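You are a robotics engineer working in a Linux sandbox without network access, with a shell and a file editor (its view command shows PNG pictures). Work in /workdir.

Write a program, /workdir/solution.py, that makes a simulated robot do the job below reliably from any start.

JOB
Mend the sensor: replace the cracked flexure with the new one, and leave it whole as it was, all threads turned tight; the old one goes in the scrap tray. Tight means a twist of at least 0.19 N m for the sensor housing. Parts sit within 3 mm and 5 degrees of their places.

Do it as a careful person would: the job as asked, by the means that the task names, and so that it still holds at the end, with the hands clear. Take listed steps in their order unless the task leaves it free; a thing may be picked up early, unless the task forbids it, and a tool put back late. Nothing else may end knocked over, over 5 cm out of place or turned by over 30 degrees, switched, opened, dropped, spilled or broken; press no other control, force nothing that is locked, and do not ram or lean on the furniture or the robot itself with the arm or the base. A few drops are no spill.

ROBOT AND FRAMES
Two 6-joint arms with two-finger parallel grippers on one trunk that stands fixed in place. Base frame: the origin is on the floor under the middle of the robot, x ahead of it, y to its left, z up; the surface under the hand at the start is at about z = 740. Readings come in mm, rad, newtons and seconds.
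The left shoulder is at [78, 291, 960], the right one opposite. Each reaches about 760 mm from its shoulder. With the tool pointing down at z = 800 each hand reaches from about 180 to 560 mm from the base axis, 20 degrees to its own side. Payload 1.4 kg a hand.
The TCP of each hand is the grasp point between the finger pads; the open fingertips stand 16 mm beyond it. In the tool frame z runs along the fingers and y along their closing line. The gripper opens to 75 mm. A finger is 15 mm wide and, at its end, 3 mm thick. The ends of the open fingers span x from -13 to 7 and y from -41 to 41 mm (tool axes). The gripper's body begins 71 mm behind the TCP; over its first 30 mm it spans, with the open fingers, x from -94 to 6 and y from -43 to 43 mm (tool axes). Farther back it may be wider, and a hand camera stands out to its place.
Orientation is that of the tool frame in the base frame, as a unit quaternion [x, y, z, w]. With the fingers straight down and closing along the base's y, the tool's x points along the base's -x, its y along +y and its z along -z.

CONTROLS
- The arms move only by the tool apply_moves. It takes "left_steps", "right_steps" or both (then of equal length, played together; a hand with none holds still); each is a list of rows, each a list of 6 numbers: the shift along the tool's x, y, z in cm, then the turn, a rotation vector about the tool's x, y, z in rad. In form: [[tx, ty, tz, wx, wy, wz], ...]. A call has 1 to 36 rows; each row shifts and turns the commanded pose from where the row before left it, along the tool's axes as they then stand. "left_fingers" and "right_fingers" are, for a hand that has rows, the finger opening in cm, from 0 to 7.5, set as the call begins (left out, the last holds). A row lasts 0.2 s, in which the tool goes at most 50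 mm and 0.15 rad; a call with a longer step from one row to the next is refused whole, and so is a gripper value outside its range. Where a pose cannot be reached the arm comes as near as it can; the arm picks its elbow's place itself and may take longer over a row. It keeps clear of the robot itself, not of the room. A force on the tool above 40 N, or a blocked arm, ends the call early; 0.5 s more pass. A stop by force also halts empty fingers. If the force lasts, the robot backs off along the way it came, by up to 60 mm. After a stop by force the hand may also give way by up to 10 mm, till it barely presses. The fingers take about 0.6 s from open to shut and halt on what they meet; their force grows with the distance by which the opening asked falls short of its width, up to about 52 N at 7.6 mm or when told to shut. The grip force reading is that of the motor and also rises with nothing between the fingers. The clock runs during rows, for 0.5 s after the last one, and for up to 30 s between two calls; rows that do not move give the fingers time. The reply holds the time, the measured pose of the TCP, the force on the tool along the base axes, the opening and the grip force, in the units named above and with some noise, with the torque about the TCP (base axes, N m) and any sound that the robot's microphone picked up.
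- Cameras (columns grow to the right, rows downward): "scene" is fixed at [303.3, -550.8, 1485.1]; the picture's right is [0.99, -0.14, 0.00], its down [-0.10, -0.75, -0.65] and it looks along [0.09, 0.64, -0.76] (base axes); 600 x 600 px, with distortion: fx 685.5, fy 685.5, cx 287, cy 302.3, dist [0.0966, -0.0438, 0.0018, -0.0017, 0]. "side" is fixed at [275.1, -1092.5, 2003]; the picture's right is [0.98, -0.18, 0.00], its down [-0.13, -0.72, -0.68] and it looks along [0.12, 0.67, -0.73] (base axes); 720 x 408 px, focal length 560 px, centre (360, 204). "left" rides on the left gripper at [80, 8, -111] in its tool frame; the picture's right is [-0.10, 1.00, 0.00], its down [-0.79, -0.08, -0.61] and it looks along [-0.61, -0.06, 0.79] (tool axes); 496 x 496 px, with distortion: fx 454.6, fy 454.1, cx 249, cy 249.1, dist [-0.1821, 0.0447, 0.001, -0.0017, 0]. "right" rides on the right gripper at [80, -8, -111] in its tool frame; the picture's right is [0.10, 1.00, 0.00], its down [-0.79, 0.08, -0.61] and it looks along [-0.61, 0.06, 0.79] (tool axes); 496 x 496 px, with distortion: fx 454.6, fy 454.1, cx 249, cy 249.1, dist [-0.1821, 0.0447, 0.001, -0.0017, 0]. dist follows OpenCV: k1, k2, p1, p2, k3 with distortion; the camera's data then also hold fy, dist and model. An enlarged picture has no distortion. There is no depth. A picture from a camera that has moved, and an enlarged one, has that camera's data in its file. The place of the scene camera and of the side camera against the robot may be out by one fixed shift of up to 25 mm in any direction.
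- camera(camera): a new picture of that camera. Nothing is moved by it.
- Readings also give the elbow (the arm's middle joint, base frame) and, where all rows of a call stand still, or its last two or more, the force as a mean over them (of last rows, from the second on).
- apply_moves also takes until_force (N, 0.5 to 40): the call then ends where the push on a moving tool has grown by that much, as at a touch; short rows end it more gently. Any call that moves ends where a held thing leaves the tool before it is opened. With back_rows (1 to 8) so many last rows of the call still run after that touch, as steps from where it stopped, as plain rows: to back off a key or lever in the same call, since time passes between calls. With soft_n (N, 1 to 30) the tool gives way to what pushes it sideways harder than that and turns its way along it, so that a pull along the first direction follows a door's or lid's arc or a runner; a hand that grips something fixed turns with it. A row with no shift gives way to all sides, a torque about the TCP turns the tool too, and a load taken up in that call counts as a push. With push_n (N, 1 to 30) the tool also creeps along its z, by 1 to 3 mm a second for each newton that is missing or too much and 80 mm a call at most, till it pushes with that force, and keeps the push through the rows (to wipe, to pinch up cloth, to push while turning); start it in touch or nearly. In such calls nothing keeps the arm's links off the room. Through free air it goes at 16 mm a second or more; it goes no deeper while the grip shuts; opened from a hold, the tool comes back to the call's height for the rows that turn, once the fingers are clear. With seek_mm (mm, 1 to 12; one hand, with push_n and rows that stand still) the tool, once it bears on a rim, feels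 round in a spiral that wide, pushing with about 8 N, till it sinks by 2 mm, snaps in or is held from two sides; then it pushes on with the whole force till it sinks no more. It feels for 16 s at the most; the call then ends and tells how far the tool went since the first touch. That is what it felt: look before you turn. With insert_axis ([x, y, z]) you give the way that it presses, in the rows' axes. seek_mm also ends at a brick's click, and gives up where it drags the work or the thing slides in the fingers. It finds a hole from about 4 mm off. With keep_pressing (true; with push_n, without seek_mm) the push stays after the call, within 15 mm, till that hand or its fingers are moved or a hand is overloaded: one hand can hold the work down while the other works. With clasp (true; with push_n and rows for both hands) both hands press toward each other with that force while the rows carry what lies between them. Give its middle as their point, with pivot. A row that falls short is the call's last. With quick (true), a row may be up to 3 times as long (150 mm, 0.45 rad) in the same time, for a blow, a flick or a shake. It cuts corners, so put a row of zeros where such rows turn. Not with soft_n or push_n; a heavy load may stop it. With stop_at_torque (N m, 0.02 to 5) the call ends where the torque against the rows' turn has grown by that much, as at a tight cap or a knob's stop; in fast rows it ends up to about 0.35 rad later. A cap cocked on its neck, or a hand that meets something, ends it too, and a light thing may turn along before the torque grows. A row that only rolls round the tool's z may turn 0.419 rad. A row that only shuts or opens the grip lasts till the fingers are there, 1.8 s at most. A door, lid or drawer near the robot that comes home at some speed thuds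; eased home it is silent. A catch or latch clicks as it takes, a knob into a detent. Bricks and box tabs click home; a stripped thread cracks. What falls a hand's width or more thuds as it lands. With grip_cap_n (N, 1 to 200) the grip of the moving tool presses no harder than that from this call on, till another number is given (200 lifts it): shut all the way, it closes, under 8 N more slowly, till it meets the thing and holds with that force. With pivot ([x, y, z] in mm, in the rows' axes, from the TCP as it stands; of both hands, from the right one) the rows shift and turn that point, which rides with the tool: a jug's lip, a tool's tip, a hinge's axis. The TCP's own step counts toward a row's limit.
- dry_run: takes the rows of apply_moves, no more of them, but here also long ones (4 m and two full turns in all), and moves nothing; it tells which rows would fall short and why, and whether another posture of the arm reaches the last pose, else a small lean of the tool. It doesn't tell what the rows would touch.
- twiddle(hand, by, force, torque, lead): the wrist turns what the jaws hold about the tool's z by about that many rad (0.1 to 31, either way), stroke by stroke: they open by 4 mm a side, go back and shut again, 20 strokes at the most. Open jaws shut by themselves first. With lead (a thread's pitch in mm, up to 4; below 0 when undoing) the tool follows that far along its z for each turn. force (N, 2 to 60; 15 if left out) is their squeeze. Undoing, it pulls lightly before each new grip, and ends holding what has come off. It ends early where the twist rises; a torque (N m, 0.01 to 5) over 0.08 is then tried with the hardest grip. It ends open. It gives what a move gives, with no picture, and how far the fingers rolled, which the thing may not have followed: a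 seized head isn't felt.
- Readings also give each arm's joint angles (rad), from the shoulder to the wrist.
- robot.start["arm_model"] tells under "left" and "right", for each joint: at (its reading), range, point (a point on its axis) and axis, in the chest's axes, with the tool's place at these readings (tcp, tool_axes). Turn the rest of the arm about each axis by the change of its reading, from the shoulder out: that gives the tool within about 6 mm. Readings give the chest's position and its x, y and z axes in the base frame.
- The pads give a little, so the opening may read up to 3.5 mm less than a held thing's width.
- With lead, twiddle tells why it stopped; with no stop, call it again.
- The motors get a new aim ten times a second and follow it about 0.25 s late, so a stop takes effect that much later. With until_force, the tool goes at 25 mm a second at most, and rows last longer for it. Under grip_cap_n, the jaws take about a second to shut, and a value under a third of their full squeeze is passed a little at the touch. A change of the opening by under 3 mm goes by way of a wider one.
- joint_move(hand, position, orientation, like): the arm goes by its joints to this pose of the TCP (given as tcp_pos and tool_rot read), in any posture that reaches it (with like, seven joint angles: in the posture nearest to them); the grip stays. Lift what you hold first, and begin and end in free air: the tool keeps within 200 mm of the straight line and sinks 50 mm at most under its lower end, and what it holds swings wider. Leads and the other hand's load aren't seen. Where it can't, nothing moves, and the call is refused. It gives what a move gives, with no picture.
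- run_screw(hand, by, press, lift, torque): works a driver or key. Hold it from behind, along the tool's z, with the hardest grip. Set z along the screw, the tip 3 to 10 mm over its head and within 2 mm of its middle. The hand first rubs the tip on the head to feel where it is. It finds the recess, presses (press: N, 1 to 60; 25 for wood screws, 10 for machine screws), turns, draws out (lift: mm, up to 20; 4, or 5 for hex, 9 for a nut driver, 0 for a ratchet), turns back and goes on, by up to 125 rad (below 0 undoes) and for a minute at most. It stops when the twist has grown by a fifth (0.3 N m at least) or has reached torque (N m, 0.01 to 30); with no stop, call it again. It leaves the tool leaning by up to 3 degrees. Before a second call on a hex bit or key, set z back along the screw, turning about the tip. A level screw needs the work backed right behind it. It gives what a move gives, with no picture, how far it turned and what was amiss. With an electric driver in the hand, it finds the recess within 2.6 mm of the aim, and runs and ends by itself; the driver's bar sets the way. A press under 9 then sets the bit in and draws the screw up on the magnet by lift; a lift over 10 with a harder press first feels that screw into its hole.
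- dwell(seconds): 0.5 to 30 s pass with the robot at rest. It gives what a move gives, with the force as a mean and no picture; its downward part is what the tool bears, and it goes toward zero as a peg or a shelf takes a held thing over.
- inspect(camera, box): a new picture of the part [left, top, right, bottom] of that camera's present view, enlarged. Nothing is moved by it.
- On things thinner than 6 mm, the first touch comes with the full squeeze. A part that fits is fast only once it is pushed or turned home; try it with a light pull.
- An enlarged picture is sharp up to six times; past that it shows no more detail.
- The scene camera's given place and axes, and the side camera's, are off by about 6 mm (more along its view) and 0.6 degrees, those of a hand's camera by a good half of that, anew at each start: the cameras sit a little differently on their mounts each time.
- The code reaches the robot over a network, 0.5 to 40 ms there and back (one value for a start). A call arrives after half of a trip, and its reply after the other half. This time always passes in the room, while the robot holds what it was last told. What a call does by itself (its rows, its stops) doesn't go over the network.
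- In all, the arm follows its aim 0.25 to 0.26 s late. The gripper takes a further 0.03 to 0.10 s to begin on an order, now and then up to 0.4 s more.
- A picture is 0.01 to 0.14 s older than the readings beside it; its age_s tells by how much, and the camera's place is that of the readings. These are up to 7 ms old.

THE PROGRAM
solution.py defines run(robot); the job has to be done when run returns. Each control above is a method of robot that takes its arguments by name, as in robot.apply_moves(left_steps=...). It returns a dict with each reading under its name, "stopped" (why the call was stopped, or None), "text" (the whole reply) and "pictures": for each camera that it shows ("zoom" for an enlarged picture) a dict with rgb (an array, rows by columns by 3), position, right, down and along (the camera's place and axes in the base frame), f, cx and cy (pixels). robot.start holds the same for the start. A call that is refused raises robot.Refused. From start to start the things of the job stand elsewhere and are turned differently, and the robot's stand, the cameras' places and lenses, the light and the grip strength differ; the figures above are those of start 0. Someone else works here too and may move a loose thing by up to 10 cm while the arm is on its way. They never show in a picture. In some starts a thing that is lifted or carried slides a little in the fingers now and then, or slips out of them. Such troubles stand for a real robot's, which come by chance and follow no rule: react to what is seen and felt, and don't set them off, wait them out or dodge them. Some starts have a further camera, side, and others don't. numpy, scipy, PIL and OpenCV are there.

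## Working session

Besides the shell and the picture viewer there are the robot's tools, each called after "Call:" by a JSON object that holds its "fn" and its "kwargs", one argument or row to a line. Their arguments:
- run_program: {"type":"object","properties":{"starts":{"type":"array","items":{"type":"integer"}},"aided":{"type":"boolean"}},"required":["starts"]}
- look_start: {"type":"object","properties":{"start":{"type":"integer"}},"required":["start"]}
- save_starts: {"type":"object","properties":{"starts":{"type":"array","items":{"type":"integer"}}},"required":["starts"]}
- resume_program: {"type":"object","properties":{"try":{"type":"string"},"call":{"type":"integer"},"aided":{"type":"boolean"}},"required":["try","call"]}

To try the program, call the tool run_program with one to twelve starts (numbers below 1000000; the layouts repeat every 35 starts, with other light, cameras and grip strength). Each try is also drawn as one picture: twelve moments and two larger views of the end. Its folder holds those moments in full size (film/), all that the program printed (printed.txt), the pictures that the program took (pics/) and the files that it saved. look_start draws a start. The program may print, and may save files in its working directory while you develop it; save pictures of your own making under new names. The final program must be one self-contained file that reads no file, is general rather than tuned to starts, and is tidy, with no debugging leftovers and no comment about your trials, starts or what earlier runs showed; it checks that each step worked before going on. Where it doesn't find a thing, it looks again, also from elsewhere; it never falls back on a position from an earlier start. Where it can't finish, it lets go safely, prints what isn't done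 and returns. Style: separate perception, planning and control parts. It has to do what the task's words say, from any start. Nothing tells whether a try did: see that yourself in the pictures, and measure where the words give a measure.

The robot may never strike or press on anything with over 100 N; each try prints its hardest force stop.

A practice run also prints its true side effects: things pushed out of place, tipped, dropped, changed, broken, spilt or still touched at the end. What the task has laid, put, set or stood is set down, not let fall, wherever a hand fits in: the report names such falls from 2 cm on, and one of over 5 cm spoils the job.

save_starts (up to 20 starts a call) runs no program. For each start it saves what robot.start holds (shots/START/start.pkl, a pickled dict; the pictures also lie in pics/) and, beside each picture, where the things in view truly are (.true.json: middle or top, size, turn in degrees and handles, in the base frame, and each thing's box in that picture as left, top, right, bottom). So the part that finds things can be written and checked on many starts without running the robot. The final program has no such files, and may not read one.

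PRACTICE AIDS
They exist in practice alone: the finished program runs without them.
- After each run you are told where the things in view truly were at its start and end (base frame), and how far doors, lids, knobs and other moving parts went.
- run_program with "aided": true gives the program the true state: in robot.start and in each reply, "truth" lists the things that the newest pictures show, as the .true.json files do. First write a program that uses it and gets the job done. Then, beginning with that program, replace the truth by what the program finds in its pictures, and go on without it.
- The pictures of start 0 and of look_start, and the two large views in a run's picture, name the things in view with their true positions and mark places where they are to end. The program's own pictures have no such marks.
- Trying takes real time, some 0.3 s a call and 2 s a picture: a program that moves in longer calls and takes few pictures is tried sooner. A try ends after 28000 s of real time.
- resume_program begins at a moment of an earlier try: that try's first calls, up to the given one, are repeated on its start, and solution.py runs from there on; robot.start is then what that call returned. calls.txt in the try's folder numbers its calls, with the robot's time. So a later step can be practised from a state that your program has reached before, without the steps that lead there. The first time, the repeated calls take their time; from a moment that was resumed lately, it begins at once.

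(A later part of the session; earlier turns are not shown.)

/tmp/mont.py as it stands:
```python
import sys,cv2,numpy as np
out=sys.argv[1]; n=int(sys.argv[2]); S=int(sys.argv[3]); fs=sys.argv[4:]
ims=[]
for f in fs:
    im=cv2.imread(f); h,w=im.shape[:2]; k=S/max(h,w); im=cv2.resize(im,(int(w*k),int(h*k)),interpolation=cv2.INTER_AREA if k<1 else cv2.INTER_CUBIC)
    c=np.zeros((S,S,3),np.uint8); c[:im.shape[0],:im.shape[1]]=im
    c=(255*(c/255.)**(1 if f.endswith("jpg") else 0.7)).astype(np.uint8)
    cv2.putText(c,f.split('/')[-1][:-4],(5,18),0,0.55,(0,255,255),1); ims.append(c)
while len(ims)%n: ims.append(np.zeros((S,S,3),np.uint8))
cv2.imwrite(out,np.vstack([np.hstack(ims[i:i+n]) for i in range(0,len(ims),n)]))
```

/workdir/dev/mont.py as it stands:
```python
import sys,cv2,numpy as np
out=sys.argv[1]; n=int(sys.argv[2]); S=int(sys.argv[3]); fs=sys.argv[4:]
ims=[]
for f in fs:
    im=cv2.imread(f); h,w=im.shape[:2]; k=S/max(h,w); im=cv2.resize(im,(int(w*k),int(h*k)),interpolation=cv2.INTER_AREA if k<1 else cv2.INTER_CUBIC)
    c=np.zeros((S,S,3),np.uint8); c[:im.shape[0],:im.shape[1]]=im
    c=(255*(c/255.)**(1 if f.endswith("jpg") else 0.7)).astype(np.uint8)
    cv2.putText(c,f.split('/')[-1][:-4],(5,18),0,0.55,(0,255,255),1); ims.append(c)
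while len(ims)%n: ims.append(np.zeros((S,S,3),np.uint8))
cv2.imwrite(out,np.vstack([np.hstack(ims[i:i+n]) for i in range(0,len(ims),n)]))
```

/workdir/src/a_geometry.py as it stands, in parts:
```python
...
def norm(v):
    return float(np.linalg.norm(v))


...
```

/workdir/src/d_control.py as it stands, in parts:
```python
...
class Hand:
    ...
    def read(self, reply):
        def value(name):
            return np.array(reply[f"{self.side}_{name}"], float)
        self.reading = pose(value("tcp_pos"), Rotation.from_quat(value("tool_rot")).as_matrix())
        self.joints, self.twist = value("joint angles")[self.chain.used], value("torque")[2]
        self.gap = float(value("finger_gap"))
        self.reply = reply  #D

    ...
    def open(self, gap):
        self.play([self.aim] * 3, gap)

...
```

```bash
cd /workdir && cat src/z_debug.py; cat dev/ed.py dev/lg.sh dev/tr.sh dev/lib.py; ls dev runs
```

```text
import pickle, os, time
np.set_printoptions(precision=2, suppress=True, linewidth=200)
CALLS = [0]; CLOCK = [0]; DEG = np.array([1, 1, 1, 57.3, 57.3, 57.3]); RESUME = None; T0 = time.time(); SHOWN = [0]
def note(*a):
    with open('log.txt', 'a') as f: f.write(f'[{CALLS[0]} {CLOCK[0]:.0f}s {time.time() - T0:.0f}] ' + ' '.join(f'{x:.2f}' if isinstance(x, (float, np.floating)) else str(x) for x in a).replace('np.float64', '').replace('array', '') + '\n')
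def trace(h, aims, options):
    r = h.reply
    extra = [l for l in r.get('text', '').split('\n') if not l.startswith(('time_s', 'left_', 'right_', 'chest', 'left joints', 'right joints', 'truth', 'stops so far', 'stopped in'))]
    with open('trace.txt', 'a') as f:
        f.write(f"[{CALLS[0]} {CLOCK[0]:.0f}s] {h.side[0]} n={len(aims)} {' '.join(f'{k[-7:]}={v:.2g}' for k, v in options.items())} p={h.pose[:3,3].round(1)} lag={(offset(h.aim,h.reading)*DEG).round(1)} yaw={np.degrees(yaw_of(h.pose)):.0f} F={r[h.side+'_force']} T={r[h.side+'_torque']} gap={h.gap} {(r.get('stopped') or '')[:110]} {' | '.join(extra)}\n")
    if any(extra) : note('  TEXT', ' | '.join(extra)[:300])
class Counted:
    def __init__(s, robot):
        s._r = robot; s.start = robot.start; s.Refused = robot.Refused; s.truth = {}; s.eat(robot.start)
    def eat(s, r):
        for t in r.get('truth') or []:
            if 'centre' in t: s.truth[t['name']] = t
    def __getattr__(s, n):
        def f(**k):
            CALLS[0] += 1; r = getattr(s._r, n)(**k); CLOCK[0] = r.get('time_s', CLOCK[0]); s.eat(r)
            return r
        return f
def truth_of(robot, pile, T, fresh=False):
    if not robot.truth: return ''
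    if fresh: robot.camera(camera='scene')
    t = robot.truth.get({'housing': 'sensor housing'}.get(pile.foot.name, pile.foot.name)); S = robot.truth.get('_base')
    if t is None: return ''
    return f"TRUTH {t['centre']} yaw {t['yaw']} tilt {t['tilt']}" + ('' if T is None else f" mine {apply(T, pile.foot.height / 2 * UP).round(1)} yaw {np.degrees(yaw_of(T)):.0f} lean {np.degrees(lean_of(T)):.1f}")
def snapshot(robot, tag):
    r = robot.camera(camera='scene'); show(View(r['pictures']['scene']), tag)
    note('SNAP', [(n, t['centre'], t['tilt']) for n, t in robot.truth.items() if any(k in n for k in ('flex', 'brass', 'gauge', 'pressure', 'housing', 'stylus'))])
def show(view, tag, *fits):
    os.makedirs('dbg', exist_ok=True); SHOWN[0] += 1
    im = cv2.resize((255 * (view.rgb[:, :, ::-1] / 255.) ** 0.7).astype(np.uint8), None, fx=1.5, fy=1.5, interpolation=cv2.INTER_CUBIC)
    for f in fits:
        if f is None or not hasattr(f, 'points'): continue
        for (u, v), g in zip(view.project(apply(f.T, f.points)), f.good):
            cv2.circle(im, (int(((u + .5) * 1.5 - .5) * 16), int(((v + .5) * 1.5 - .5) * 16)), 13, (0, 255, 0) if g else (0, 0, 255), -1, cv2.LINE_AA, 4)
    cv2.imwrite(f'dbg/{CALLS[0]:04d}_{SHOWN[0]:03d}_{tag}.jpg', im, [1, 85])
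def keep(view, tag, **more):
    os.makedirs('views', exist_ok=True); d = dict(view.__dict__); d.pop('image')
    for k in ('rgb', 'blocked'): d[k] = cv2.imencode('.png', d[k])[1]
    pickle.dump((d, more), open(f'views/{CALLS[0]:04d}_{tag}.pkl', 'wb'))
def kept(path):
    d, more = pickle.load(open(path, 'rb')); v = View.__new__(View); v.__dict__.update(d)
    v.rgb, v.blocked = cv2.imdecode(d['rgb'], -1), cv2.imdecode(d['blocked'], -1)
    v.image = cv2.GaussianBlur(np.sqrt(v.rgb.astype(np.float32) / 255), (0, 0), 0.7); return v, more
PARTS = dict(OLD=OLD, NEW=NEW, SPACER=SPACER, GAUGE=GAUGE, CLAMP=CLAMP, HOUSING=HOUSING, STYLUS=STYLUS)
class _P(pickle.Pickler):
    def persistent_id(s, o):
        if isinstance(o, Counted): return 'robot'
        if isinstance(o, Part): return [k for k, p in PARTS.items() if p is o][0]
        if isinstance(o, type) and globals().get(o.__name__) is o and o.__module__ == Counted.__module__: return o.__name__
def checkpoint(state, tag):
    os.makedirs('states', exist_ok=True)
    for h in state.hands: h.reply = None
    with open(f'states/{tag}.pkl', 'wb') as f: _P(f).dump((CALLS[0], state))
def restore(robot, path):
    class U(pickle.Unpickler):
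        def persistent_load(s, k): return robot if k == 'robot' else globals()[k]
    CALLS[0], state = U(open(path, 'rb')).load(); return state
def resumed(robot):
    job = restore(robot, RESUME)
    for h in job.hands:
        if h.side + '_tcp_pos' in robot.start: h.read(robot.start)
    return job
A,B,C,D,E,F,G,Z=['/workdir/src/'+n+'.py' for n in ('a_geometry','b_parts','c_vision','d_control','e_planning','f_scout','g_job','z_debug')]
def sub(f,a,b,n=1):
    s=open(f).read(); assert s.count(a)>=1,(f,a); assert n==0 or s.count(a)==1,('many',f,a); open(f,'w').write(s.replace(a,b))
def between(f,a,b,new):
    s=open(f).read(); i=s.index(a); j=s.index(b,i+1); open(f,'w').write(s[:i]+new+s[j:])
#!/bin/bash
# lg.sh run_start [from] [to]
awk -v a=${2:-0} -v b=${3:-99999} '{n=substr($1,2)+0; if (n>=a && n<=b) print}' /workdir/runs/$1/log.txt | grep -v -E "learn|mount|clue|  base" | sed -e 's/brass spacer + gauge board + pressure ring/STACK/g' -e "s/'cracked flexure', 'brass spacer', 'gauge board', 'pressure ring'/OLD+3/" | cut -c1-${W:-210}
#!/bin/bash
awk -v a=${2:-0} -v b=${3:-99999} '{n=substr($1,2)+0; if (n>=a && n<=b) print}' /workdir/runs/$1/trace.txt | sed -e 's/stopped in row/row/' -e 's/the force on the tool changed by as much as was asked.*/TOUCH/' | cut -c1-${W:-230}
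import glob,sys,time,json
for _f in sorted(glob.glob('/workdir/src/*.py')): exec(compile(''.join(l if not l.rstrip().endswith('#F') else '\n' for l in open(_f)),_f,'exec'))
def draw(view,fits,k=1.5):
    im=cv2.resize((255*(view.rgb[:,:,::-1]/255.)**0.7).astype(np.uint8),None,fx=k,fy=k,interpolation=cv2.INTER_CUBIC)
    for f in fits:
        if f is None or not hasattr(f,'points'): continue
        for (u,v),g in zip(view.project(apply(f.T,f.points)),f.good):
            cv2.circle(im,(int(((u+.5)*k-.5)*16),int(((v+.5)*k-.5)*16)),13,(0,255,0) if g else (0,0,255),-1,cv2.LINE_AA,4)
    return im
def sheet(ims,n,S,out='/tmp/m.png'):
    ims=[cv2.resize(i,(S,S),interpolation=cv2.INTER_AREA) for i in ims]
    while len(ims)%n: ims.append(np.zeros((S,S,3),np.uint8))
    cv2.imwrite(out,np.vstack([np.hstack(ims[i:i+n]) for i in range(0,len(ims),n)]))
dev:
armobs.pkl
base.py
cal1.py
cal2.py
cal3.py
cal4.py
cal5.py
cal_finger.py
cal_plate.py
col.py
e1.py
e10.py
e11.py
e12.py
e2.py
e3.py
e4.py
e5.py
e6.py
e7.py
e8.py
e9.py
ed.py
ex.py
kin0.py
lg.sh
lib.py
meas.py
mont.py
mounts.pkl
t1.py
tr.sh
vis0.py

runs:
002_start0
003_start0
004_start0
005_start0
005_start1
005_start14
005_start2
006_start0
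007_start0
008_start0
009_start0
010_start0
011_start0
012_start0
013_start0
014_start0
015_start0
016_start0
017_start0
018_start0
019_start0
019_start1
019_start2
019_start3
020_start0
020_start1
020_start2
021_start0
021_start1
021_start10
021_start11
021_start2
021_start3
021_start4
021_start5
021_start6
021_start7
021_start8
021_start9
022_start1
022_start11
022_start12
022_start13
022_start14
022_start15
022_start16
022_start17
022_start2
022_start5
022_start6
022_start8
```

```bash
cd /workdir && W=230 dev/lg.sh 022_start15 | tail -n 70; ls runs/022_start15/states runs/022_start15
```

```text
[155 266s 497]   TEXT head pan, tilt: [0.218, 1.134]
[157 268s 500]   TEXT head pan, tilt: [0.218, 1.134]
[159 269s 503]   TEXT head pan, tilt: [0.218, 1.134]
[159 269s 503] at grasp [ 0.07 -0.35 -0.4  -0.12 -0.21  0.  ]
[160 271s 506]   TEXT head pan, tilt: [0.218, 1.134]
[161 274s 511]   TEXT head pan, tilt: [0.218, 1.134]
[162 274s 512]   hold cracked flexure 0.95 208 [-0.37 -0.13  0.39 -0.05 -0.48 -0.03]
[162 274s 512] === STEP [] [('new flexure', ([ 227.6, -162.2,  747. ])), ('stylus', ([ 305. , -185. ,  747.4])), ('housing', ([265. ,  22.2, 739.8])), ('STACK', ([ 438.7, -154. ,  741.1]))] ['cracked flexure', None]
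[162 274s 512] site cracked flexure 0.06 ('tray', ([412.72, 191.25, 737.  ]), (5.061454830783556))
[164 279s 519]   TEXT head pan, tilt: [0.218, 1.134]
[165 279s 521]   hold cracked flexure 0.91 200 [-0.04 -0.01  0.01  0.23 -0.13  0.25]
[165 279s 521]   site tray 0.85 60 [-1.03 -8.03 -3.53 -0.55 -0.15 -1.11]
[166 280s 523]   TEXT head pan, tilt: [0.218, 1.134]
[167 283s 527]   TEXT head pan, tilt: [0.218, 1.134]
[168 284s 531]   TEXT head pan, tilt: [0.218, 1.134]
[169 286s 534]   TEXT head pan, tilt: [0.218, 1.134]
[169 286s 534] lowered 8.18 [-1.45 -2.03  8.18  0.07 -0.06 -0.45]
[170 288s 538]   TEXT head pan, tilt: [0.218, 1.134]
[170 288s 538] !!! TROUBLE the cracked flexure does not go down into its place
[171 288s 539] SNAP [('new flexure', [222.0, -146.0, 752.0], 0), ('stylus', [296.0, -169.0, 791.0], 0), ('sensor housing', [255.0, 35.0, 769.0], 0), ('gauge board', [430.0, -138.0, 756.0], 0), ('pressure ring', [430.0, -138.0, 767
[172 289s 541]   TEXT head pan, tilt: [0.218, 1.134]
[173 289s 543]   hold cracked flexure 0.93 203 [-0.21 -0.01 -0.57  0.08 -0.85 -0.26]
[173 289s 543] === STEP [] [('new flexure', ([ 227.6, -162.2,  747. ])), ('stylus', ([ 305. , -185. ,  747.4])), ('housing', ([265. ,  22.2, 739.8])), ('STACK', ([ 438.7, -154. ,  741.1]))] ['cracked flexure', None]
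[173 289s 543] site cracked flexure 0.50 ('tray', ([411.68, 183.22, 733.46]), (3.490658503988659))
[175 293s 550]   TEXT head pan, tilt: [0.218, 1.134]
[176 293s 552]   hold cracked flexure 0.98 213 [ 0.09 -0.02 -0.35  0.27  0.01  0.25]
[176 293s 552]   site tray 0.55 42 [ 0.13  2.99  3.67 -0.29 -0.34  0.96]
[176 293s 552] !!! TROUBLE the tray is not where it was
[177 293s 554] SNAP [('new flexure', [222.0, -146.0, 752.0], 0), ('stylus', [296.0, -169.0, 791.0], 0), ('sensor housing', [255.0, 35.0, 769.0], 0), ('gauge board', [430.0, -138.0, 756.0], 0), ('pressure ring', [430.0, -138.0, 767
[178 295s 556]   TEXT head pan, tilt: [0.218, 1.134]
[179 295s 558]   hold cracked flexure 0.98 213 [-0.03 -0.01  0.01  0.02 -0.03 -0.01]
[179 295s 558] === STEP [] [('new flexure', ([ 227.6, -162.2,  747. ])), ('stylus', ([ 305. , -185. ,  747.4])), ('housing', ([265. ,  22.2, 739.8])), ('STACK', ([ 438.7, -154. ,  741.1]))] ['cracked flexure', None]
[179 295s 558] viewpoint left [411.68 183.22 740.  ] 0.15 [314.36 124.96 927.38]
[181 299s 564]   TEXT head pan, tilt: [0.218, 1.134]
[182 299s 566]   hold cracked flexure 0.81 177 [ 0.01 -0.09  0.45 -0.75  0.66 -0.28]
[182 299s 566] viewpoint left [406.8  183.39 740.  ] 0.15 [348.2  128.91 869.31]
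[184 301s 570]   TEXT head pan, tilt: [0.218, 1.134]
[185 301s 571]   hold cracked flexure 0.84 184 [ 0.02  0.11 -0.08  0.11  0.39  0.08]
[185 301s 572]   site tray 0.92 106 [ 2.25 -2.03 -9.6   0.22  0.72 -0.67]
[185 301s 572] === STEP [] [('new flexure', ([ 227.6, -162.2,  747. ])), ('stylus', ([ 305. , -185. ,  747.4])), ('housing', ([265. ,  22.2, 739.8])), ('STACK', ([ 438.7, -154. ,  741.1]))] ['cracked flexure', None]
[185 301s 572] site cracked flexure 0.26 ('tray', ([412.05, 181.36, 734.4 ]), (3.490658503988659))
[187 304s 578]   TEXT head pan, tilt: [0.218, 1.134]
[188 304s 580]   hold cracked flexure 0.99 215 [ 0.04 -0.03 -0.31  0.73 -0.81  0.34]
[188 304s 580]   site tray 0.91 68 [-6.71 -5.07  1.56 -0.34 -1.69 -0.06]
[189 306s 582]   TEXT head pan, tilt: [0.218, 1.134]
[190 309s 588]   TEXT head pan, tilt: [0.218, 1.134]
[191 310s 590]   TEXT head pan, tilt: [0.218, 1.134]
[192 311s 594]   TEXT head pan, tilt: [0.218, 1.134]
[192 311s 594] lowered 6.48 [-0.71  0.49  6.48 -0.32  0.18 -0.44]
[193 313s 597]   TEXT head pan, tilt: [0.218, 1.134]
[194 314s 599]   TEXT head pan, tilt: [0.218, 1.134]
[195 314s 601]   observe cracked flexure 0.89 227 [-4.29 -3.56  0.1  -0.96  0.29  0.5 ] TRUTH [390.0, 186.0, 750.0] yaw 175.0 tilt 0 mine [400.3 173.2 748.5] yaw -96 lean 1.4
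[195 314s 601] === STEP [] [('new flexure', ([ 227.6, -162.2,  747. ])), ('stylus', ([ 305. , -185. ,  747.4])), ('housing', ([265. ,  22.2, 739.8])), ('STACK', ([ 438.7, -154. ,  741.1])), ('cracked flexure', ([400.3, 173.1, 742.
[195 314s 601] grasp new flexure 100.00 None
[195 314s 601] grasp new flexure 100.00 None
[195 314s 601] !!! TROUBLE no hand can take the new flexure
[195 314s 601] === STEP [] [('new flexure', ([ 227.6, -162.2,  747. ])), ('stylus', ([ 305. , -185. ,  747.4])), ('housing', ([265. ,  22.2, 739.8])), ('STACK', ([ 438.7, -154. ,  741.1])), ('cracked flexure', ([400.3, 173.1, 742.
[195 314s 601] grasp new flexure 100.00 None
[195 314s 601] grasp new flexure 100.00 None
[195 314s 601] !!! TROUBLE no hand can take the new flexure
[195 314s 601] === STEP [] [('new flexure', ([ 227.6, -162.2,  747. ])), ('stylus', ([ 305. , -185. ,  747.4])), ('housing', ([265. ,  22.2, 739.8])), ('STACK', ([ 438.7, -154. ,  741.1])), ('cracked flexure', ([400.3, 173.1, 742.
[195 314s 601] grasp new flexure 100.00 None
[195 314s 602] grasp new flexure 100.00 None
[195 314s 602] !!! TROUBLE no hand can take the new flexure
[195 314s 602] === STEP [] [('new flexure', ([ 227.6, -162.2,  747. ])), ('stylus', ([ 305. , -185. ,  747.4])), ('housing', ([265. ,  22.2, 739.8])), ('STACK', ([ 438.7, -154. ,  741.1])), ('cracked flexure', ([400.3, 173.1, 742.
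[195 314s 602] grasp new flexure 100.00 None
[195 314s 602] grasp new flexure 100.00 None
[195 314s 602] !!! TROUBLE no hand can take the new flexure
[197 319s 606]   TEXT head pan, tilt: [0.218, 1.134]
[197 319s 606] END
runs/022_start15:
calls.txt
dbg
film
film.png
log.txt
pics
printed.txt
solution.py
states
trace.txt
views

runs/022_start15/states:
0.pkl
105.pkl
111.pkl
119.pkl
132.pkl
140.pkl
162.pkl
173.pkl
179.pkl
185.pkl
195.pkl
26.pkl
37.pkl
48.pkl
```

```bash
cd /workdir && for s in 2 6 12 15 17 1 5 8; do echo "== $s"; grep -n -E "site tray|lowered|observe cracked" runs/022_start$s/log.txt | awk '/site tray/{p=1} p' | cut -c1-220 | head -12; done
```

```text
== 2
53:[17 31s 66]   site tray 0.69 97 [ 0.79  0.89 -1.55 -0.5   0.04 -0.55]
88:[53 80s 147] lowered 0.15 [ 0.51  0.12  0.15  0.03 -0.12 -0.06]
125:[127 216s 376] lowered 0.63 [ 0.53  1.04  0.63  0.2  -0.15 -0.32]
143:[150 247s 460] lowered 3.57 [-0.17  1.3   3.57 -0.12  0.05  0.21]
162:[173 280s 506]   site tray 0.92 71 [-6.17  3.1  -1.12 -0.94  2.01 -0.15]
163:[177 286s 516] lowered 5.59 [-0.77  0.44  5.59  0.02  0.26  0.04]
166:[180 289s 520]   observe cracked flexure 0.95 241 [ 2.47 -0.82 -3.38 -1.1  -0.59 -0.04] TRUTH [544.0, 125.0, 750.0] yaw -89.0 tilt 0 mine [547.7 108.2 749.5] yaw -1 lean 1.1
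224:[248 370s 659] lowered 42.46 [-1.87  1.65 42.46  0.06  0.26  0.17]
229:[256 380s 679] lowered -0.38 [-0.23 -0.52 -0.38  0.26 -0.03  0.25]
258:[282 410s 754] lowered 32.91 [ 0.42 -0.91 32.91 -0.08 -0.23 -0.1 ]
263:[291 421s 806] lowered 2.31 [-0.61  2.64  2.31  0.21  0.28  0.27]
288:[315 452s 863] lowered 0.45 [-0.41  0.42  0.45 -0.07 -0.01  0.14]
== 6
49:[17 31s 63]   site tray 0.88 123 [-0.9   0.32 -6.31  1.18  1.89  4.58]
86:[52 79s 141] lowered -0.28 [-0.1   0.77 -0.28 -0.08  0.1  -0.07]
122:[113 206s 365] lowered 0.67 [ 0.2  -1.17  0.67 -0.01 -0.24 -0.28]
142:[131 234s 438] lowered 1.49 [ 0.06  0.02  1.49 -0.28  0.09 -0.11]
161:[149 262s 482]   site tray 0.92 69 [-3.68  4.72  0.02 -2.45  0.72 -0.34]
162:[153 269s 493] lowered 5.58 [ 0.73  0.33  5.58  0.07  0.02 -0.18]
163:[156 272s 500]   observe cracked flexure 0.92 232 [-0.8   4.1  -0.34  0.65 -1.    1.33] TRUTH [490.0, 174.0, 750.0] yaw -73.0 tilt 0 mine [490.1 162.8 748.9] yaw 15 lean 1.2
180:[179 304s 553] lowered 0.58 [-0.95 -1.14  0.58  0.05 -0.05  0.02]
207:[205 333s 638] lowered 2.31 [-0.51  0.18  2.31 -0.15 -0.16  0.04]
238:[229 365s 701] lowered 0.86 [-0.92  0.4   0.86 -0.4  -0.22  0.05]
281:[310 515s 928] lowered 1.69 [-1.02  0.43  1.69  0.27 -0.27 -0.01]
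== 12
53:[17 26s 53]   site tray 0.74 103 [ 3.48  0.32 -6.57  0.    0.25  1.95]
88:[52 74s 139] lowered 0.13 [ 0.35 -0.23  0.13 -0.03 -0.08  0.06]
127:[126 215s 398] lowered -0.04 [-0.67  0.55 -0.04  0.14 -0.47 -0.16]
149:[144 242s 477] lowered 2.04 [-1.77 -1.04  2.04 -0.34  0.38 -0.32]
168:[163 271s 527]   site tray 0.93 64 [-6.74  4.67  1.07  2.4   1.23  0.37]
169:[167 278s 539] lowered 4.44 [-0.72 -1.56  4.44 -0.   -0.18  0.23]
170:[170 281s 546]   observe cracked flexure 0.90 229 [-1.49  3.26  0.47  0.81 -0.24 -0.83] TRUTH [488.0, 209.0, 750.0] yaw -60.0 tilt 0 mine [488.7 205.7 749.4] yaw 32 lean 0.9
187:[191 310s 595] lowered 0.63 [ 0.59  0.62  0.63  0.14 -0.04  0.32]
216:[220 341s 662] lowered 32.83 [ 1.79 -0.59 32.83 -0.36 -0.53  0.1 ]
221:[230 352s 699] lowered 2.04 [-1.28  1.52  2.04  0.33  0.02  0.4 ]
246:[256 386s 775] lowered 0.31 [-0.8  -0.24  0.31 -0.38  0.07  0.18]
292:[364 574s 1075] lowered 2.29 [ 0.41  0.17  2.29  0.51 -0.22  0.21]
== 15
56:[17 38s 75]   site tray 0.70 98 [-2.93 -7.56 -7.    0.37 -0.15 -0.79]
106:[45 76s 143] lowered 0.80 [ 0.42  0.31  0.8   0.01 -0.11  0.2 ]
199:[116 209s 396] lowered -0.11 [ 0.91 -0.36 -0.11 -0.17  0.02 -0.34]
230:[137 238s 460] lowered 0.80 [-0.76  1.51  0.8   0.23 -0.59  0.15]
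274:[165 279s 521]   site tray 0.85 60 [-1.03 -8.03 -3.53 -0.55 -0.15 -1.11]
279:[169 286s 534] lowered 8.18 [-1.45 -2.03  8.18  0.07 -0.06 -0.45]
289:[176 293s 552]   site tray 0.55 42 [ 0.13  2.99  3.67 -0.29 -0.34  0.96]
307:[185 301s 572]   site tray 0.92 106 [ 2.25 -2.03 -9.6   0.22  0.72 -0.67]
312:[188 304s 580]   site tray 0.91 68 [-6.71 -5.07  1.56 -0.34 -1.69 -0.06]
317:[192 311s 594] lowered 6.48 [-0.71  0.49  6.48 -0.32  0.18 -0.44]
320:[195 314s 601]   observe cracked flexure 0.89 227 [-4.29 -3.56  0.1  -0.96  0.29  0.5 ] TRUTH [390.0, 186.0, 750.0] yaw 175.0 tilt 0 mine [400.3 173.2 748.5] yaw -96 lean 1.4
== 17
69:[28 48s 90]   site tray 0.98 124 [-2.96 -0.76  0.34 -0.13  1.48 -2.98]
93:[57 89s 156] lowered 0.44 [ 0.56  0.77  0.44  0.18 -0.07  0.28]
130:[135 239s 433] lowered 0.08 [ 0.51  1.6   0.08  0.45 -0.18 -0.06]
150:[155 267s 507] lowered 2.42 [ 2.57 -0.19  2.42  0.27 -0.18 -0.37]
169:[176 298s 559]   site tray 0.99 81 [-0.24 -0.14 -0.16 -0.27 -0.51  0.06]
170:[178 303s 567] lowered 1.35 [ 0.59 -1.23  1.35 -0.04 -0.23  0.2 ]
171:[181 306s 572]   observe cracked flexure 0.95 241 [ 0.85  3.34 -1.28  0.3  -0.6   0.19] TRUTH [519.0, 209.0, 750.0] yaw -85.0 tilt 0 mine [517.3 218.6 750.3] yaw 7 lean 0.9
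188:[203 333s 625] lowered -1.34 [-0.26 -0.58 -1.34 -0.21 -0.22  0.07]
217:[232 364s 700] lowered 33.00 [ 0.07 -1.17 33.   -0.17 -0.2  -0.08]
222:[240 372s 730] lowered 32.74 [ 0.74  0.09 32.74 -0.1  -0.38 -0.23]
227:[250 382s 773] lowered 32.09 [-1.09  0.14 32.09 -0.14  0.03 -0.01]
232:[260 393s 813] lowered 1.51 [ 0.49  1.29  1.51  0.16 -0.    0.18]
== 1
46:[14 30s 66]   site tray 0.71 99 [ 1.64  0.41 -1.78  0.11  0.07  2.63]
92:[54 90s 163] lowered -1.17 [ 0.54 -0.42 -1.17  0.25 -0.06  0.31]
128:[116 221s 383] lowered 1.58 [-0.11  0.42  1.58 -0.11  0.32  0.07]
146:[134 248s 460] lowered -0.18 [-0.19 -0.1  -0.18 -0.05 -0.18  0.06]
163:[155 277s 506]   site tray 0.65 43 [-1.46  2.07 -2.04  0.02  0.22 -0.32]
164:[157 282s 514] lowered 2.62 [ 0.3  -0.51  2.62  0.02 -0.19  0.1 ]
165:[160 286s 519]   observe cracked flexure 0.92 234 [-0.24 -1.13  0.86  0.7  -0.75  0.11] TRUTH [441.0, 145.0, 750.0] yaw -79.0 tilt 0 mine [442.8 156.1 749.7] yaw 13 lean 1.2
197:[191 330s 595] lowered -1.12 [ 0.1  -1.28 -1.12 -0.18  0.51  0.17]
218:[216 363s 679] lowered 0.44 [-0.29 -1.3   0.44 -0.16 -0.02 -0.37]
247:[238 394s 732] lowered 0.66 [-0.42 -0.04  0.66 -0.23 -0.23 -0.26]
290:[309 544s 972] lowered 1.72 [-0.61  0.03  1.72  0.09  0.33 -0.12]
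== 5
48:[17 32s 63]   site tray 1.00 138 [-6.51  2.25 -1.87 -0.34  0.31  6.78]
71:[43 66s 128] lowered -3.63 [ 1.61 -0.5  -3.63 -0.3  -0.55  0.15]
107:[105 196s 371] lowered -1.32 [ 1.01 -0.2  -1.32 -0.08 -0.23  0.17]
127:[123 222s 460] lowered 0.97 [-0.44  0.96  0.97  0.26  0.2  -0.61]
146:[140 244s 505]   site tray 1.00 65 [-0.03  0.04  0.08 -0.25  0.35  0.1 ]
147:[142 249s 513] lowered 1.83 [ 1.36 -1.28  1.83  0.01 -0.01  0.34]
148:[145 252s 519]   observe cracked flexure 0.94 238 [ 0.48  1.54  0.76 -0.51 -0.57  0.98] TRUTH [442.0, 195.0, 750.0] yaw 9.0 tilt 0 mine [445.1 196.1 750.8] yaw 103 lean 0.8
167:[165 278s 566] lowered 0.24 [ 0.4   0.23  0.24  0.17  0.01 -0.12]
192:[192 309s 633] lowered 1.35 [-0.09  0.61  1.35  0.2   0.35  0.71]
217:[215 337s 694] lowered 0.86 [-0.18 -0.13  0.86 -0.25  0.2   0.2 ]
258:[293 487s 940] lowered 2.24 [-0.5   0.36  2.24  0.3  -0.23 -0.12]
== 8
48:[17 33s 73]   site tray 0.84 118 [-7.15  4.   -2.06  0.25  1.66 -3.27]
89:[53 86s 160] lowered -0.12 [ 0.89  0.64 -0.12 -0.04 -0.21  0.29]
130:[161 261s 462] lowered 1.99 [ 0.84  2.69  1.99  0.47 -0.06  0.08]
150:[181 288s 530] lowered 0.63 [ 0.05  0.76  0.63  0.14 -0.15 -0.57]
171:[202 317s 575]   site tray 1.00 79 [-0.27 -1.86 -0.04 -0.37  0.28 -0.23]
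172:[204 322s 583] lowered 2.26 [ 0.26 -0.5   2.26  0.24  0.01 -0.06]
175:[207 325s 589]   observe cracked flexure 0.81 207 [ 1.77  2.13 -1.04 -0.94 -0.43  1.28] TRUTH [529.0, 148.0, 750.0] yaw -131.0 tilt 0 mine [546.7 123.2 749.1] yaw -42 lean 0.8
200:[227 352s 640] lowered 0.17 [ 0.3  -0.96  0.17  0.21  0.31 -0.3 ]
221:[254 385s 710] lowered 1.54 [-0.68  1.78  1.54  0.09 -0.04  0.18]
252:[280 419s 776] lowered -0.46 [-0.14 -0.08 -0.46  0.23  0.17 -0.14]
299:[382 602s 1059] lowered 2.01 [-0.24 -0.45  2.01 -0.16  0.21  0.15]
```

```bash
cd /workdir && python dev/mont.py /tmp/m.png 3 560 $(ls runs/022_start15/dbg/*_tray.jpg | head -5) $(ls runs/022_start6/dbg/*_tray.jpg) $(ls runs/022_start17/dbg/*_tray.jpg) && W=200 dev/tr.sh 022_start15 186 195; W=200 dev/tr.sh 022_start6 148 156;  W=200 dev/tr.sh 022_start17 175 181; grep -h '"scrap tray"' -A14 shots/15/pics/000_scene.true.json | tr -d ' \n'
```

```text
[187 304s] l n=11  p=[407.8 187.5 806.1] lag=[-1.7 -0.   0.7  0.2  0.3  0.3] yaw=-65 F=[-4.2, -0.2, -1.1] T=[0.03, -0.03, 0.03] gap=49.2  head pan, tilt: [0.218, 1.134]
[189 306s] l n=4  p=[403.8 178.2 789.6] lag=[-2.1 -0.7  0.6 -0.1  0.3 -0.4] yaw=-66 F=[-0.9, 0.9, 0.9] T=[0.0, 0.02, -0.04] gap=49.2  head pan, tilt: [0.218, 1.134]
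[190 309s] l n=17 l_force=8 p=[403.5 179.3 763. ] lag=[-2.4  0.5 19.1 -0.2  0.4 -0.2] yaw=-66 F=[1.8, -0.5, 1.6] T=[0.0, 0.08, 0.03] gap=49.2 row 12 (left hand): TOUCH
[191 310s] l n=8 l_force=10 p=[403.4 179.2 762.8] lag=[-2.5  0.3 18.9 -0.1  0.4 -0.2] yaw=-66 F=[3.7, -0.9, 2.2] T=[-0.01, 0.15, -0.04] gap=49.2 row 3 (left hand): TOUCH
[192 311s] l n=8 l_force=13 p=[403.4 179.3 762.5] lag=[-2.5  0.5 18.6 -0.1  0.4 -0.2] yaw=-66 F=[-1.5, 0.3, 3.7] T=[-0.01, 0.16, 0.0] gap=49.2 row 4 (left hand): TOUCH
[193 313s] l n=3 fingers=6.6 p=[404.8 179.2 762.5] lag=[-1.   0.4 -0.  -0.2  0.4 -0.2] yaw=-66 F=[-2.4, 0.2, 2.7] T=[0.03, 0.04, 0.0] gap=66.3  head pan, tilt: [0.218, 1.134]
[194 314s] l n=5  p=[400.  188.3 803.9] lag=[-2.8  1.7 -2.9  0.5  0.5  0.6] yaw=-65 F=[2.1, -1.1, -2.7] T=[-0.03, -0.04, 0.04] gap=66.3  head pan, tilt: [0.218, 1.134]
[148 262s] l n=16  p=[485.7 152.8 808.9] lag=[-1.1  0.5  2.1  0.2 -0.1  0.2] yaw=14 F=[0.4, -0.3, -3.3] T=[0.03, 0.0, 0.0] gap=49.5  
[150 263s] l n=4  p=[488.7 157.9 794.7] lag=[ 1.3  0.9  5.6  0.1 -0.4  0.1] yaw=14 F=[-1.7, 0.7, 0.4] T=[0.05, 0.02, 0.02] gap=49.5  
[151 267s] l n=17 l_force=8 p=[487.4 158.7 762. ] lag=[-0.1  1.6 17.9  0.2 -0.4  0.1] yaw=14 F=[0.0, -0.8, 1.5] T=[0.11, 0.0, 0.0] gap=49.5 row 14 (left hand): TOUCH
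[152 268s] l n=7 l_force=10 p=[487.3 158.4 761.8] lag=[-0.2  1.3 17.6  0.2 -0.1  0.1] yaw=14 F=[-5.4, 0.7, 2.0] T=[0.05, 0.02, 0.0] gap=49.5 row 4 (left hand): TOUCH
[153 269s] l n=7 l_force=13 p=[486.9 158.  761.8] lag=[-0.5  0.9 17.6  0.3 -0.1  0. ] yaw=14 F=[-4.4, 1.9, 2.9] T=[0.04, 0.02, -0.02] gap=49.5 row 3 (left hand): TOUCH
[154 271s] l n=3 fingers=6.6 p=[487.4 157.4 762.2] lag=[ 0.1  0.2  0.4  0.2 -0.4  0.1] yaw=14 F=[1.4, -0.6, 1.1] T=[0.03, 0.02, 0.0] gap=66.5  
[155 272s] l n=5  p=[480.  156.1 803.2] lag=[-0.4  1.  -3.2  0.  -0.4 -0.1] yaw=14 F=[2.7, 0.0, -1.8] T=[0.0, -0.01, -0.04] gap=66.5  
[175 298s] l n=18  p=[501.4 215.1 810.1] lag=[-2.9 -0.2 -2.1  0.2  0.9  0.6] yaw=7 F=[4.4, -1.1, -1.9] T=[0.04, 0.05, 0.05] gap=49.6  
[177 299s] l n=4  p=[509.6 215.1 795.4] lag=[-3.2 -1.   0.3  0.2  0.7  0.8] yaw=7 F=[-5.0, 0.6, -0.9] T=[0.02, 0.06, 0.07] gap=49.6  
[178 303s] l n=17 l_force=8 p=[510.4 214.7 763.5] lag=[-2.4 -1.4 13.4  0.2  0.7  0.8] yaw=7 F=[-4.6, 0.7, -0.4] T=[-0.01, -0.06, 0.0] gap=49.6 row 14 (left hand): TOUCH
[179 304s] l n=3 fingers=6.6 p=[511.8 213.8 763.4] lag=[-1.1 -2.3 -0.1 -0.1  0.1  0.5] yaw=7 F=[5.6, -2.2, 2.7] T=[0.12, 0.1, 0.05] gap=66.7  
[180 306s] l n=4  p=[498.2 212.1 805.1] lag=[-1.1 -0.6 -0.5 -0.1  0.5  0.2] yaw=6 F=[3.2, -0.6, -2.2] T=[0.05, -0.03, 0.01] gap=66.7  
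{"time_s":0.0,"things":[{"name":"newflexure","centre":[222.0,-146.0,752.0],"size":[50.0,50.0,12.0],"yaw":166.0,"tilt":0,"foot_top_z":[746.0,758.0],"box":[358,359,381,381]},{"name":"stylus","centre":[375.0,-10.0,821.0],"size":[18.0,18.0,91.0],"yaw":-90.0,"tilt":0,"foot_top_z":[776.0,867.0],"box":[324,281,332,294]},{"name":"sensorhousing","centre":[375.0,-10.0,793.0],"size":[58.0,58.0,58.0],"yaw":-90.0,"tilt":0,"foot_top_z":[764.0,822.0],"box":[314,281,339,311]},{"name":"scraptray","top":[392.0,191.0,744.0],"size":[104.0,104.0],"yaw":-116.0},{"name":"greensparesboard","centre":[252.0,-181.0,758.0],"size":[90.0,170.0,36.0],"yaw":-76.0,"tilt":0,"foot_top_z":[740.0,776.0],"box":[361,328,409,395]},{"name":"scraptray","centre":[392.0,191.0,752.0],"size":[110.0,110.0,25.0],"yaw":-116.0,"tilt":0,"foot_top_z":[740.0,765.0],"box":[227,258,281,308]},{"name":"patternprojector","centre":[210.0,-325.0,771.0],"size":[28.0,42.0,50.0],"yaw":-90.0,"tilt":0,"foot_top_z":[746.0,796.0],"box":[440,381,462,404]},{"name":"diffuserring","centre":[292.0,-332.0,751.0],"size":[54.0,54.0,10.0],"yaw":-90.0,"tilt":0,"foot_top_z":[746.0,756.0],"box":[437,348,462,372]},{"name":"ringlight","centre":[380.0,-332.0,752.0],"size":[54.0,54.0,12.0],"yaw":-90.0,"tilt":0,"foot_top_z":[746.0,758.0],"box":[438,316,462,337]},{"name":"markerball","centre":[200.0,-390.0,761.0],"size":[19.0,19.0,30.0],"yaw":-90.0,"tilt":0,"foot_top_z":[746.0,776.0],"box":[472,400,487,409]},{"name":"greyprojectorboard","centre":[340.0,-370.0,748.0],"size":[150.0,330.0,16.0],"yaw":-90.0,"tilt":0,"foot_top_z":[740.0,756.0],"box":[431,288,502,417]},{"name":"camera","centre":[465.0,-332.0,766.0],"size":[42.0,42.0,40.0],"yaw":-90.0,"tilt":0,"foot_top_z":[746.0,786.0],"box":[455,286,462,305]},{"name":"knurlednut","centre":[255.0,-415.0,754.0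],"size":[27.0,27.0,16.0],"yaw":-90.0,"tilt":0,"foot_top_z":[746.0,762.0],"box":[481,376,497,390]},{"name":"spacer","centre":[310.0,-415.0,761.0],"size":[18.0,18.0,30.0],"yaw":-90.0,"tilt":0,"foot_top_z":[746.0,776.0],"box":[480,354,496,365]},{"name":"forcesensorleaflet","centre":[661.0,99.0,873.0],"size":[420.0,193.0,265.0],"yaw":-99.0,"tilt":0,"foot_top_z":[740.0,1005.0],"box":[259,115,409,263]},{"name":"lenscap","centre":[385.0,-412.0,752.0],"size":[41.0,41.0,12.0],"yaw":-90.0,"tilt":0,"foot_top_z":[746.0,758.0],"box":[472,323,492,340]}]}
```

View /tmp/m.png

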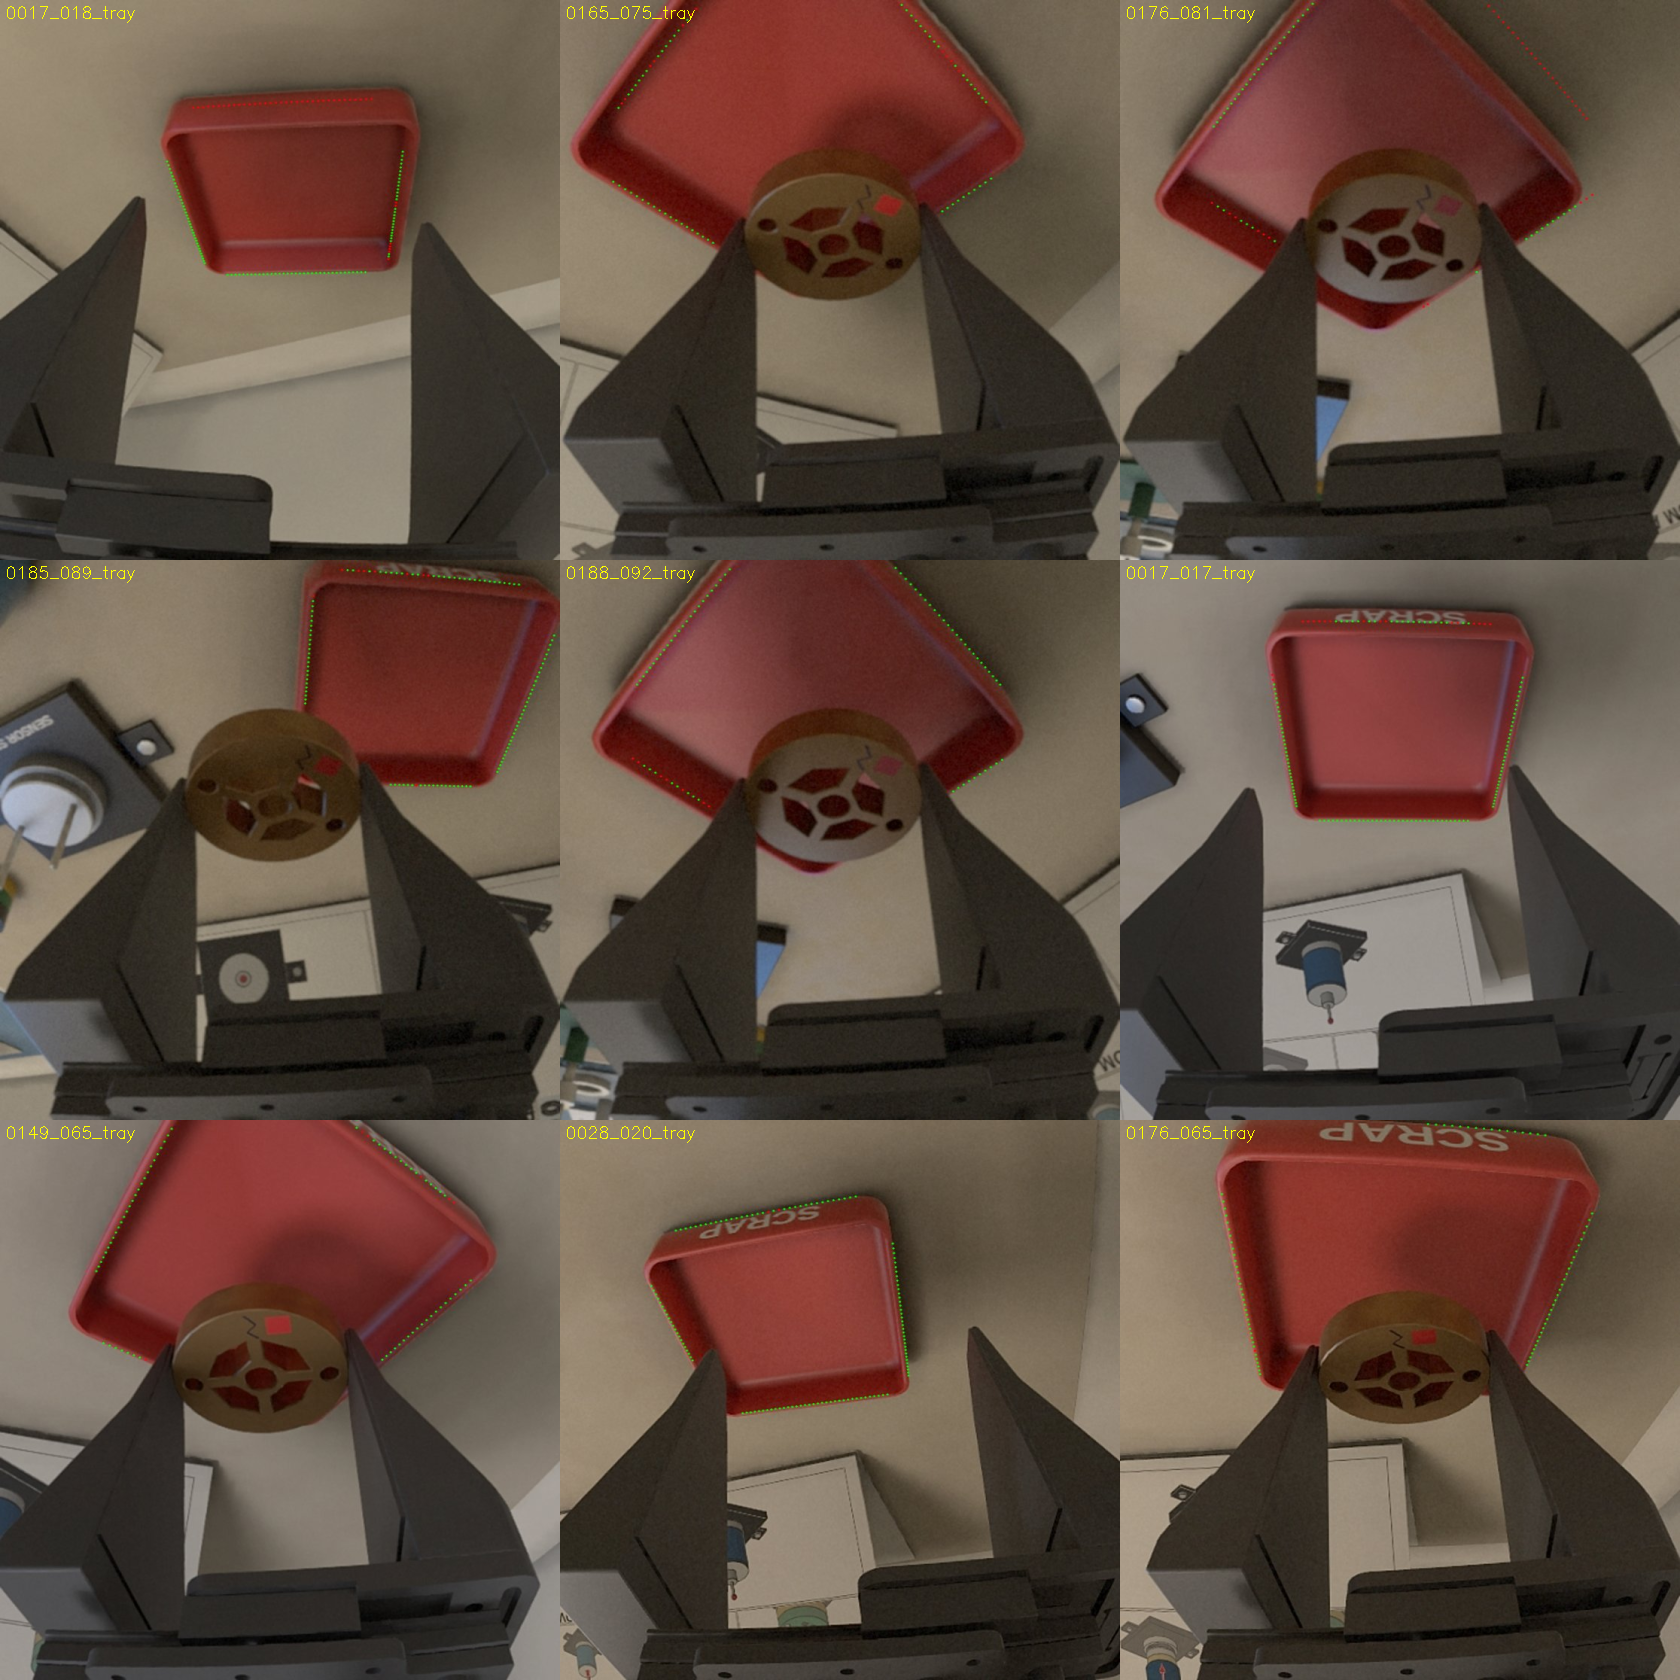

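```bash
cd /workdir && cat > dev/slides.py <<'E'
import re,glob,sys,numpy as np
for d in sorted(glob.glob('/workdir/runs/%s_start*'%sys.argv[1])):
    out=[]
    try: L=open(d+'/log.txt').read().split('\n')
    except: continue
    last=None
    for l in L:
        if 'at grasp' in l: last=None
        m=re.match(r'\[(\d+) .*hold (.*) (\d\.\d\d) (\d+) \[(.*)\]',l)
        if m:
            v=np.array(m[5].split(),float)
            if np.linalg.norm(v[:3])>(2.5 if last else 4) or np.abs(v[3:]).max()>(3.5 if last else 6) or float(m[3])<0.6: out.append(f"{m[1]}:{m[2][:7]} {m[3]} {v.round(0)}")
            last=1
        if 'TROUBLE' in l and ('slip' in l or 'left the' in l): out.append(l[:90])
    print(d[-12:],*out,sep='\n     ')
E
python dev/slides.py '02[012]'
```

```text
s/021_start0
s/021_start1
     109:housing 0.94 [-1.  0.  3. -0. -2.  0.]
/021_start10
     116:brass s 0.73 [-0.  1.  6.  0.  5.  1.]
     119:brass s 0.74 [ 2. -0. -8. -0. -6. -1.]
     195:brass s 0.66 [ 1.  0. 10.  1. -1.  6.]
     204:brass s 0.57 [-0.  0.  0. -0. -0.  0.]
     221:brass s 0.68 [-6. -0.  4. -0. -3. -3.]
     230:brass s 0.61 [-0. -0. -0. -0. -4.  1.]
     239:brass s 0.76 [ 1.  0. -4.  0.  1. -0.]
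     248:brass s 0.71 [-1.  0.  0. -0. -6. -3.]
     251:brass s 0.61 [-1.  0.  3. -1.  0.  0.]
     253:brass s 0.57 [ 0. -0. -0.  0.  0.  0.]
     262:brass s 0.68 [-0.  0. -2.  0. -6.  1.]
     270:brass s 0.63 [ 0. -1. -3.  3. -6. -6.]
     280:brass s 0.84 [  4.   1. -10.  -2.   1.  -1.]
     303:brass s 0.83 [-1.  0. -1.  0. -6. -4.]
/021_start11
s/021_start2
     [161 268s 452] !!! TROUBLE the right hand was stopped: stopped in row 12 (right hand): the
s/021_start3
s/021_start4
s/021_start5
s/021_start6
s/021_start7
     116:brass s 0.74 [ 3. -0.  8.  0. -1. -1.]
     119:brass s 0.75 [-2.  0. -9. -0.  0.  2.]
s/021_start8
s/021_start9
s/022_start1
/022_start11
/022_start12
/022_start13
     142:cracked 0.97 [ 1.  0.  3. -0. -2. -1.]
/022_start14
/022_start15
/022_start16
     172:cracked 0.97 [ 1.  0.  5. -0. -0. -3.]
     220:brass s 0.35 [ 4.  0. 24. -1. -2. -1.]
     223:brass s 0.36 [ 4.  0. 24. -1. -2. -1.]
/022_start17
     130:housing 0.87 [ 0. -0.  5.  0. -2. -0.]
s/022_start2
     [189 302s 541] !!! TROUBLE the left hand was stopped: stopped in row 5 (left hand): the he
     [213 331s 589] !!! TROUBLE the left hand was stopped: stopped in row 10 (left hand): the h
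s/022_start5
s/022_start6
s/022_start8
     179:brass s 0.85 [ 1. -0.  4. -0. -0.  0.]
```

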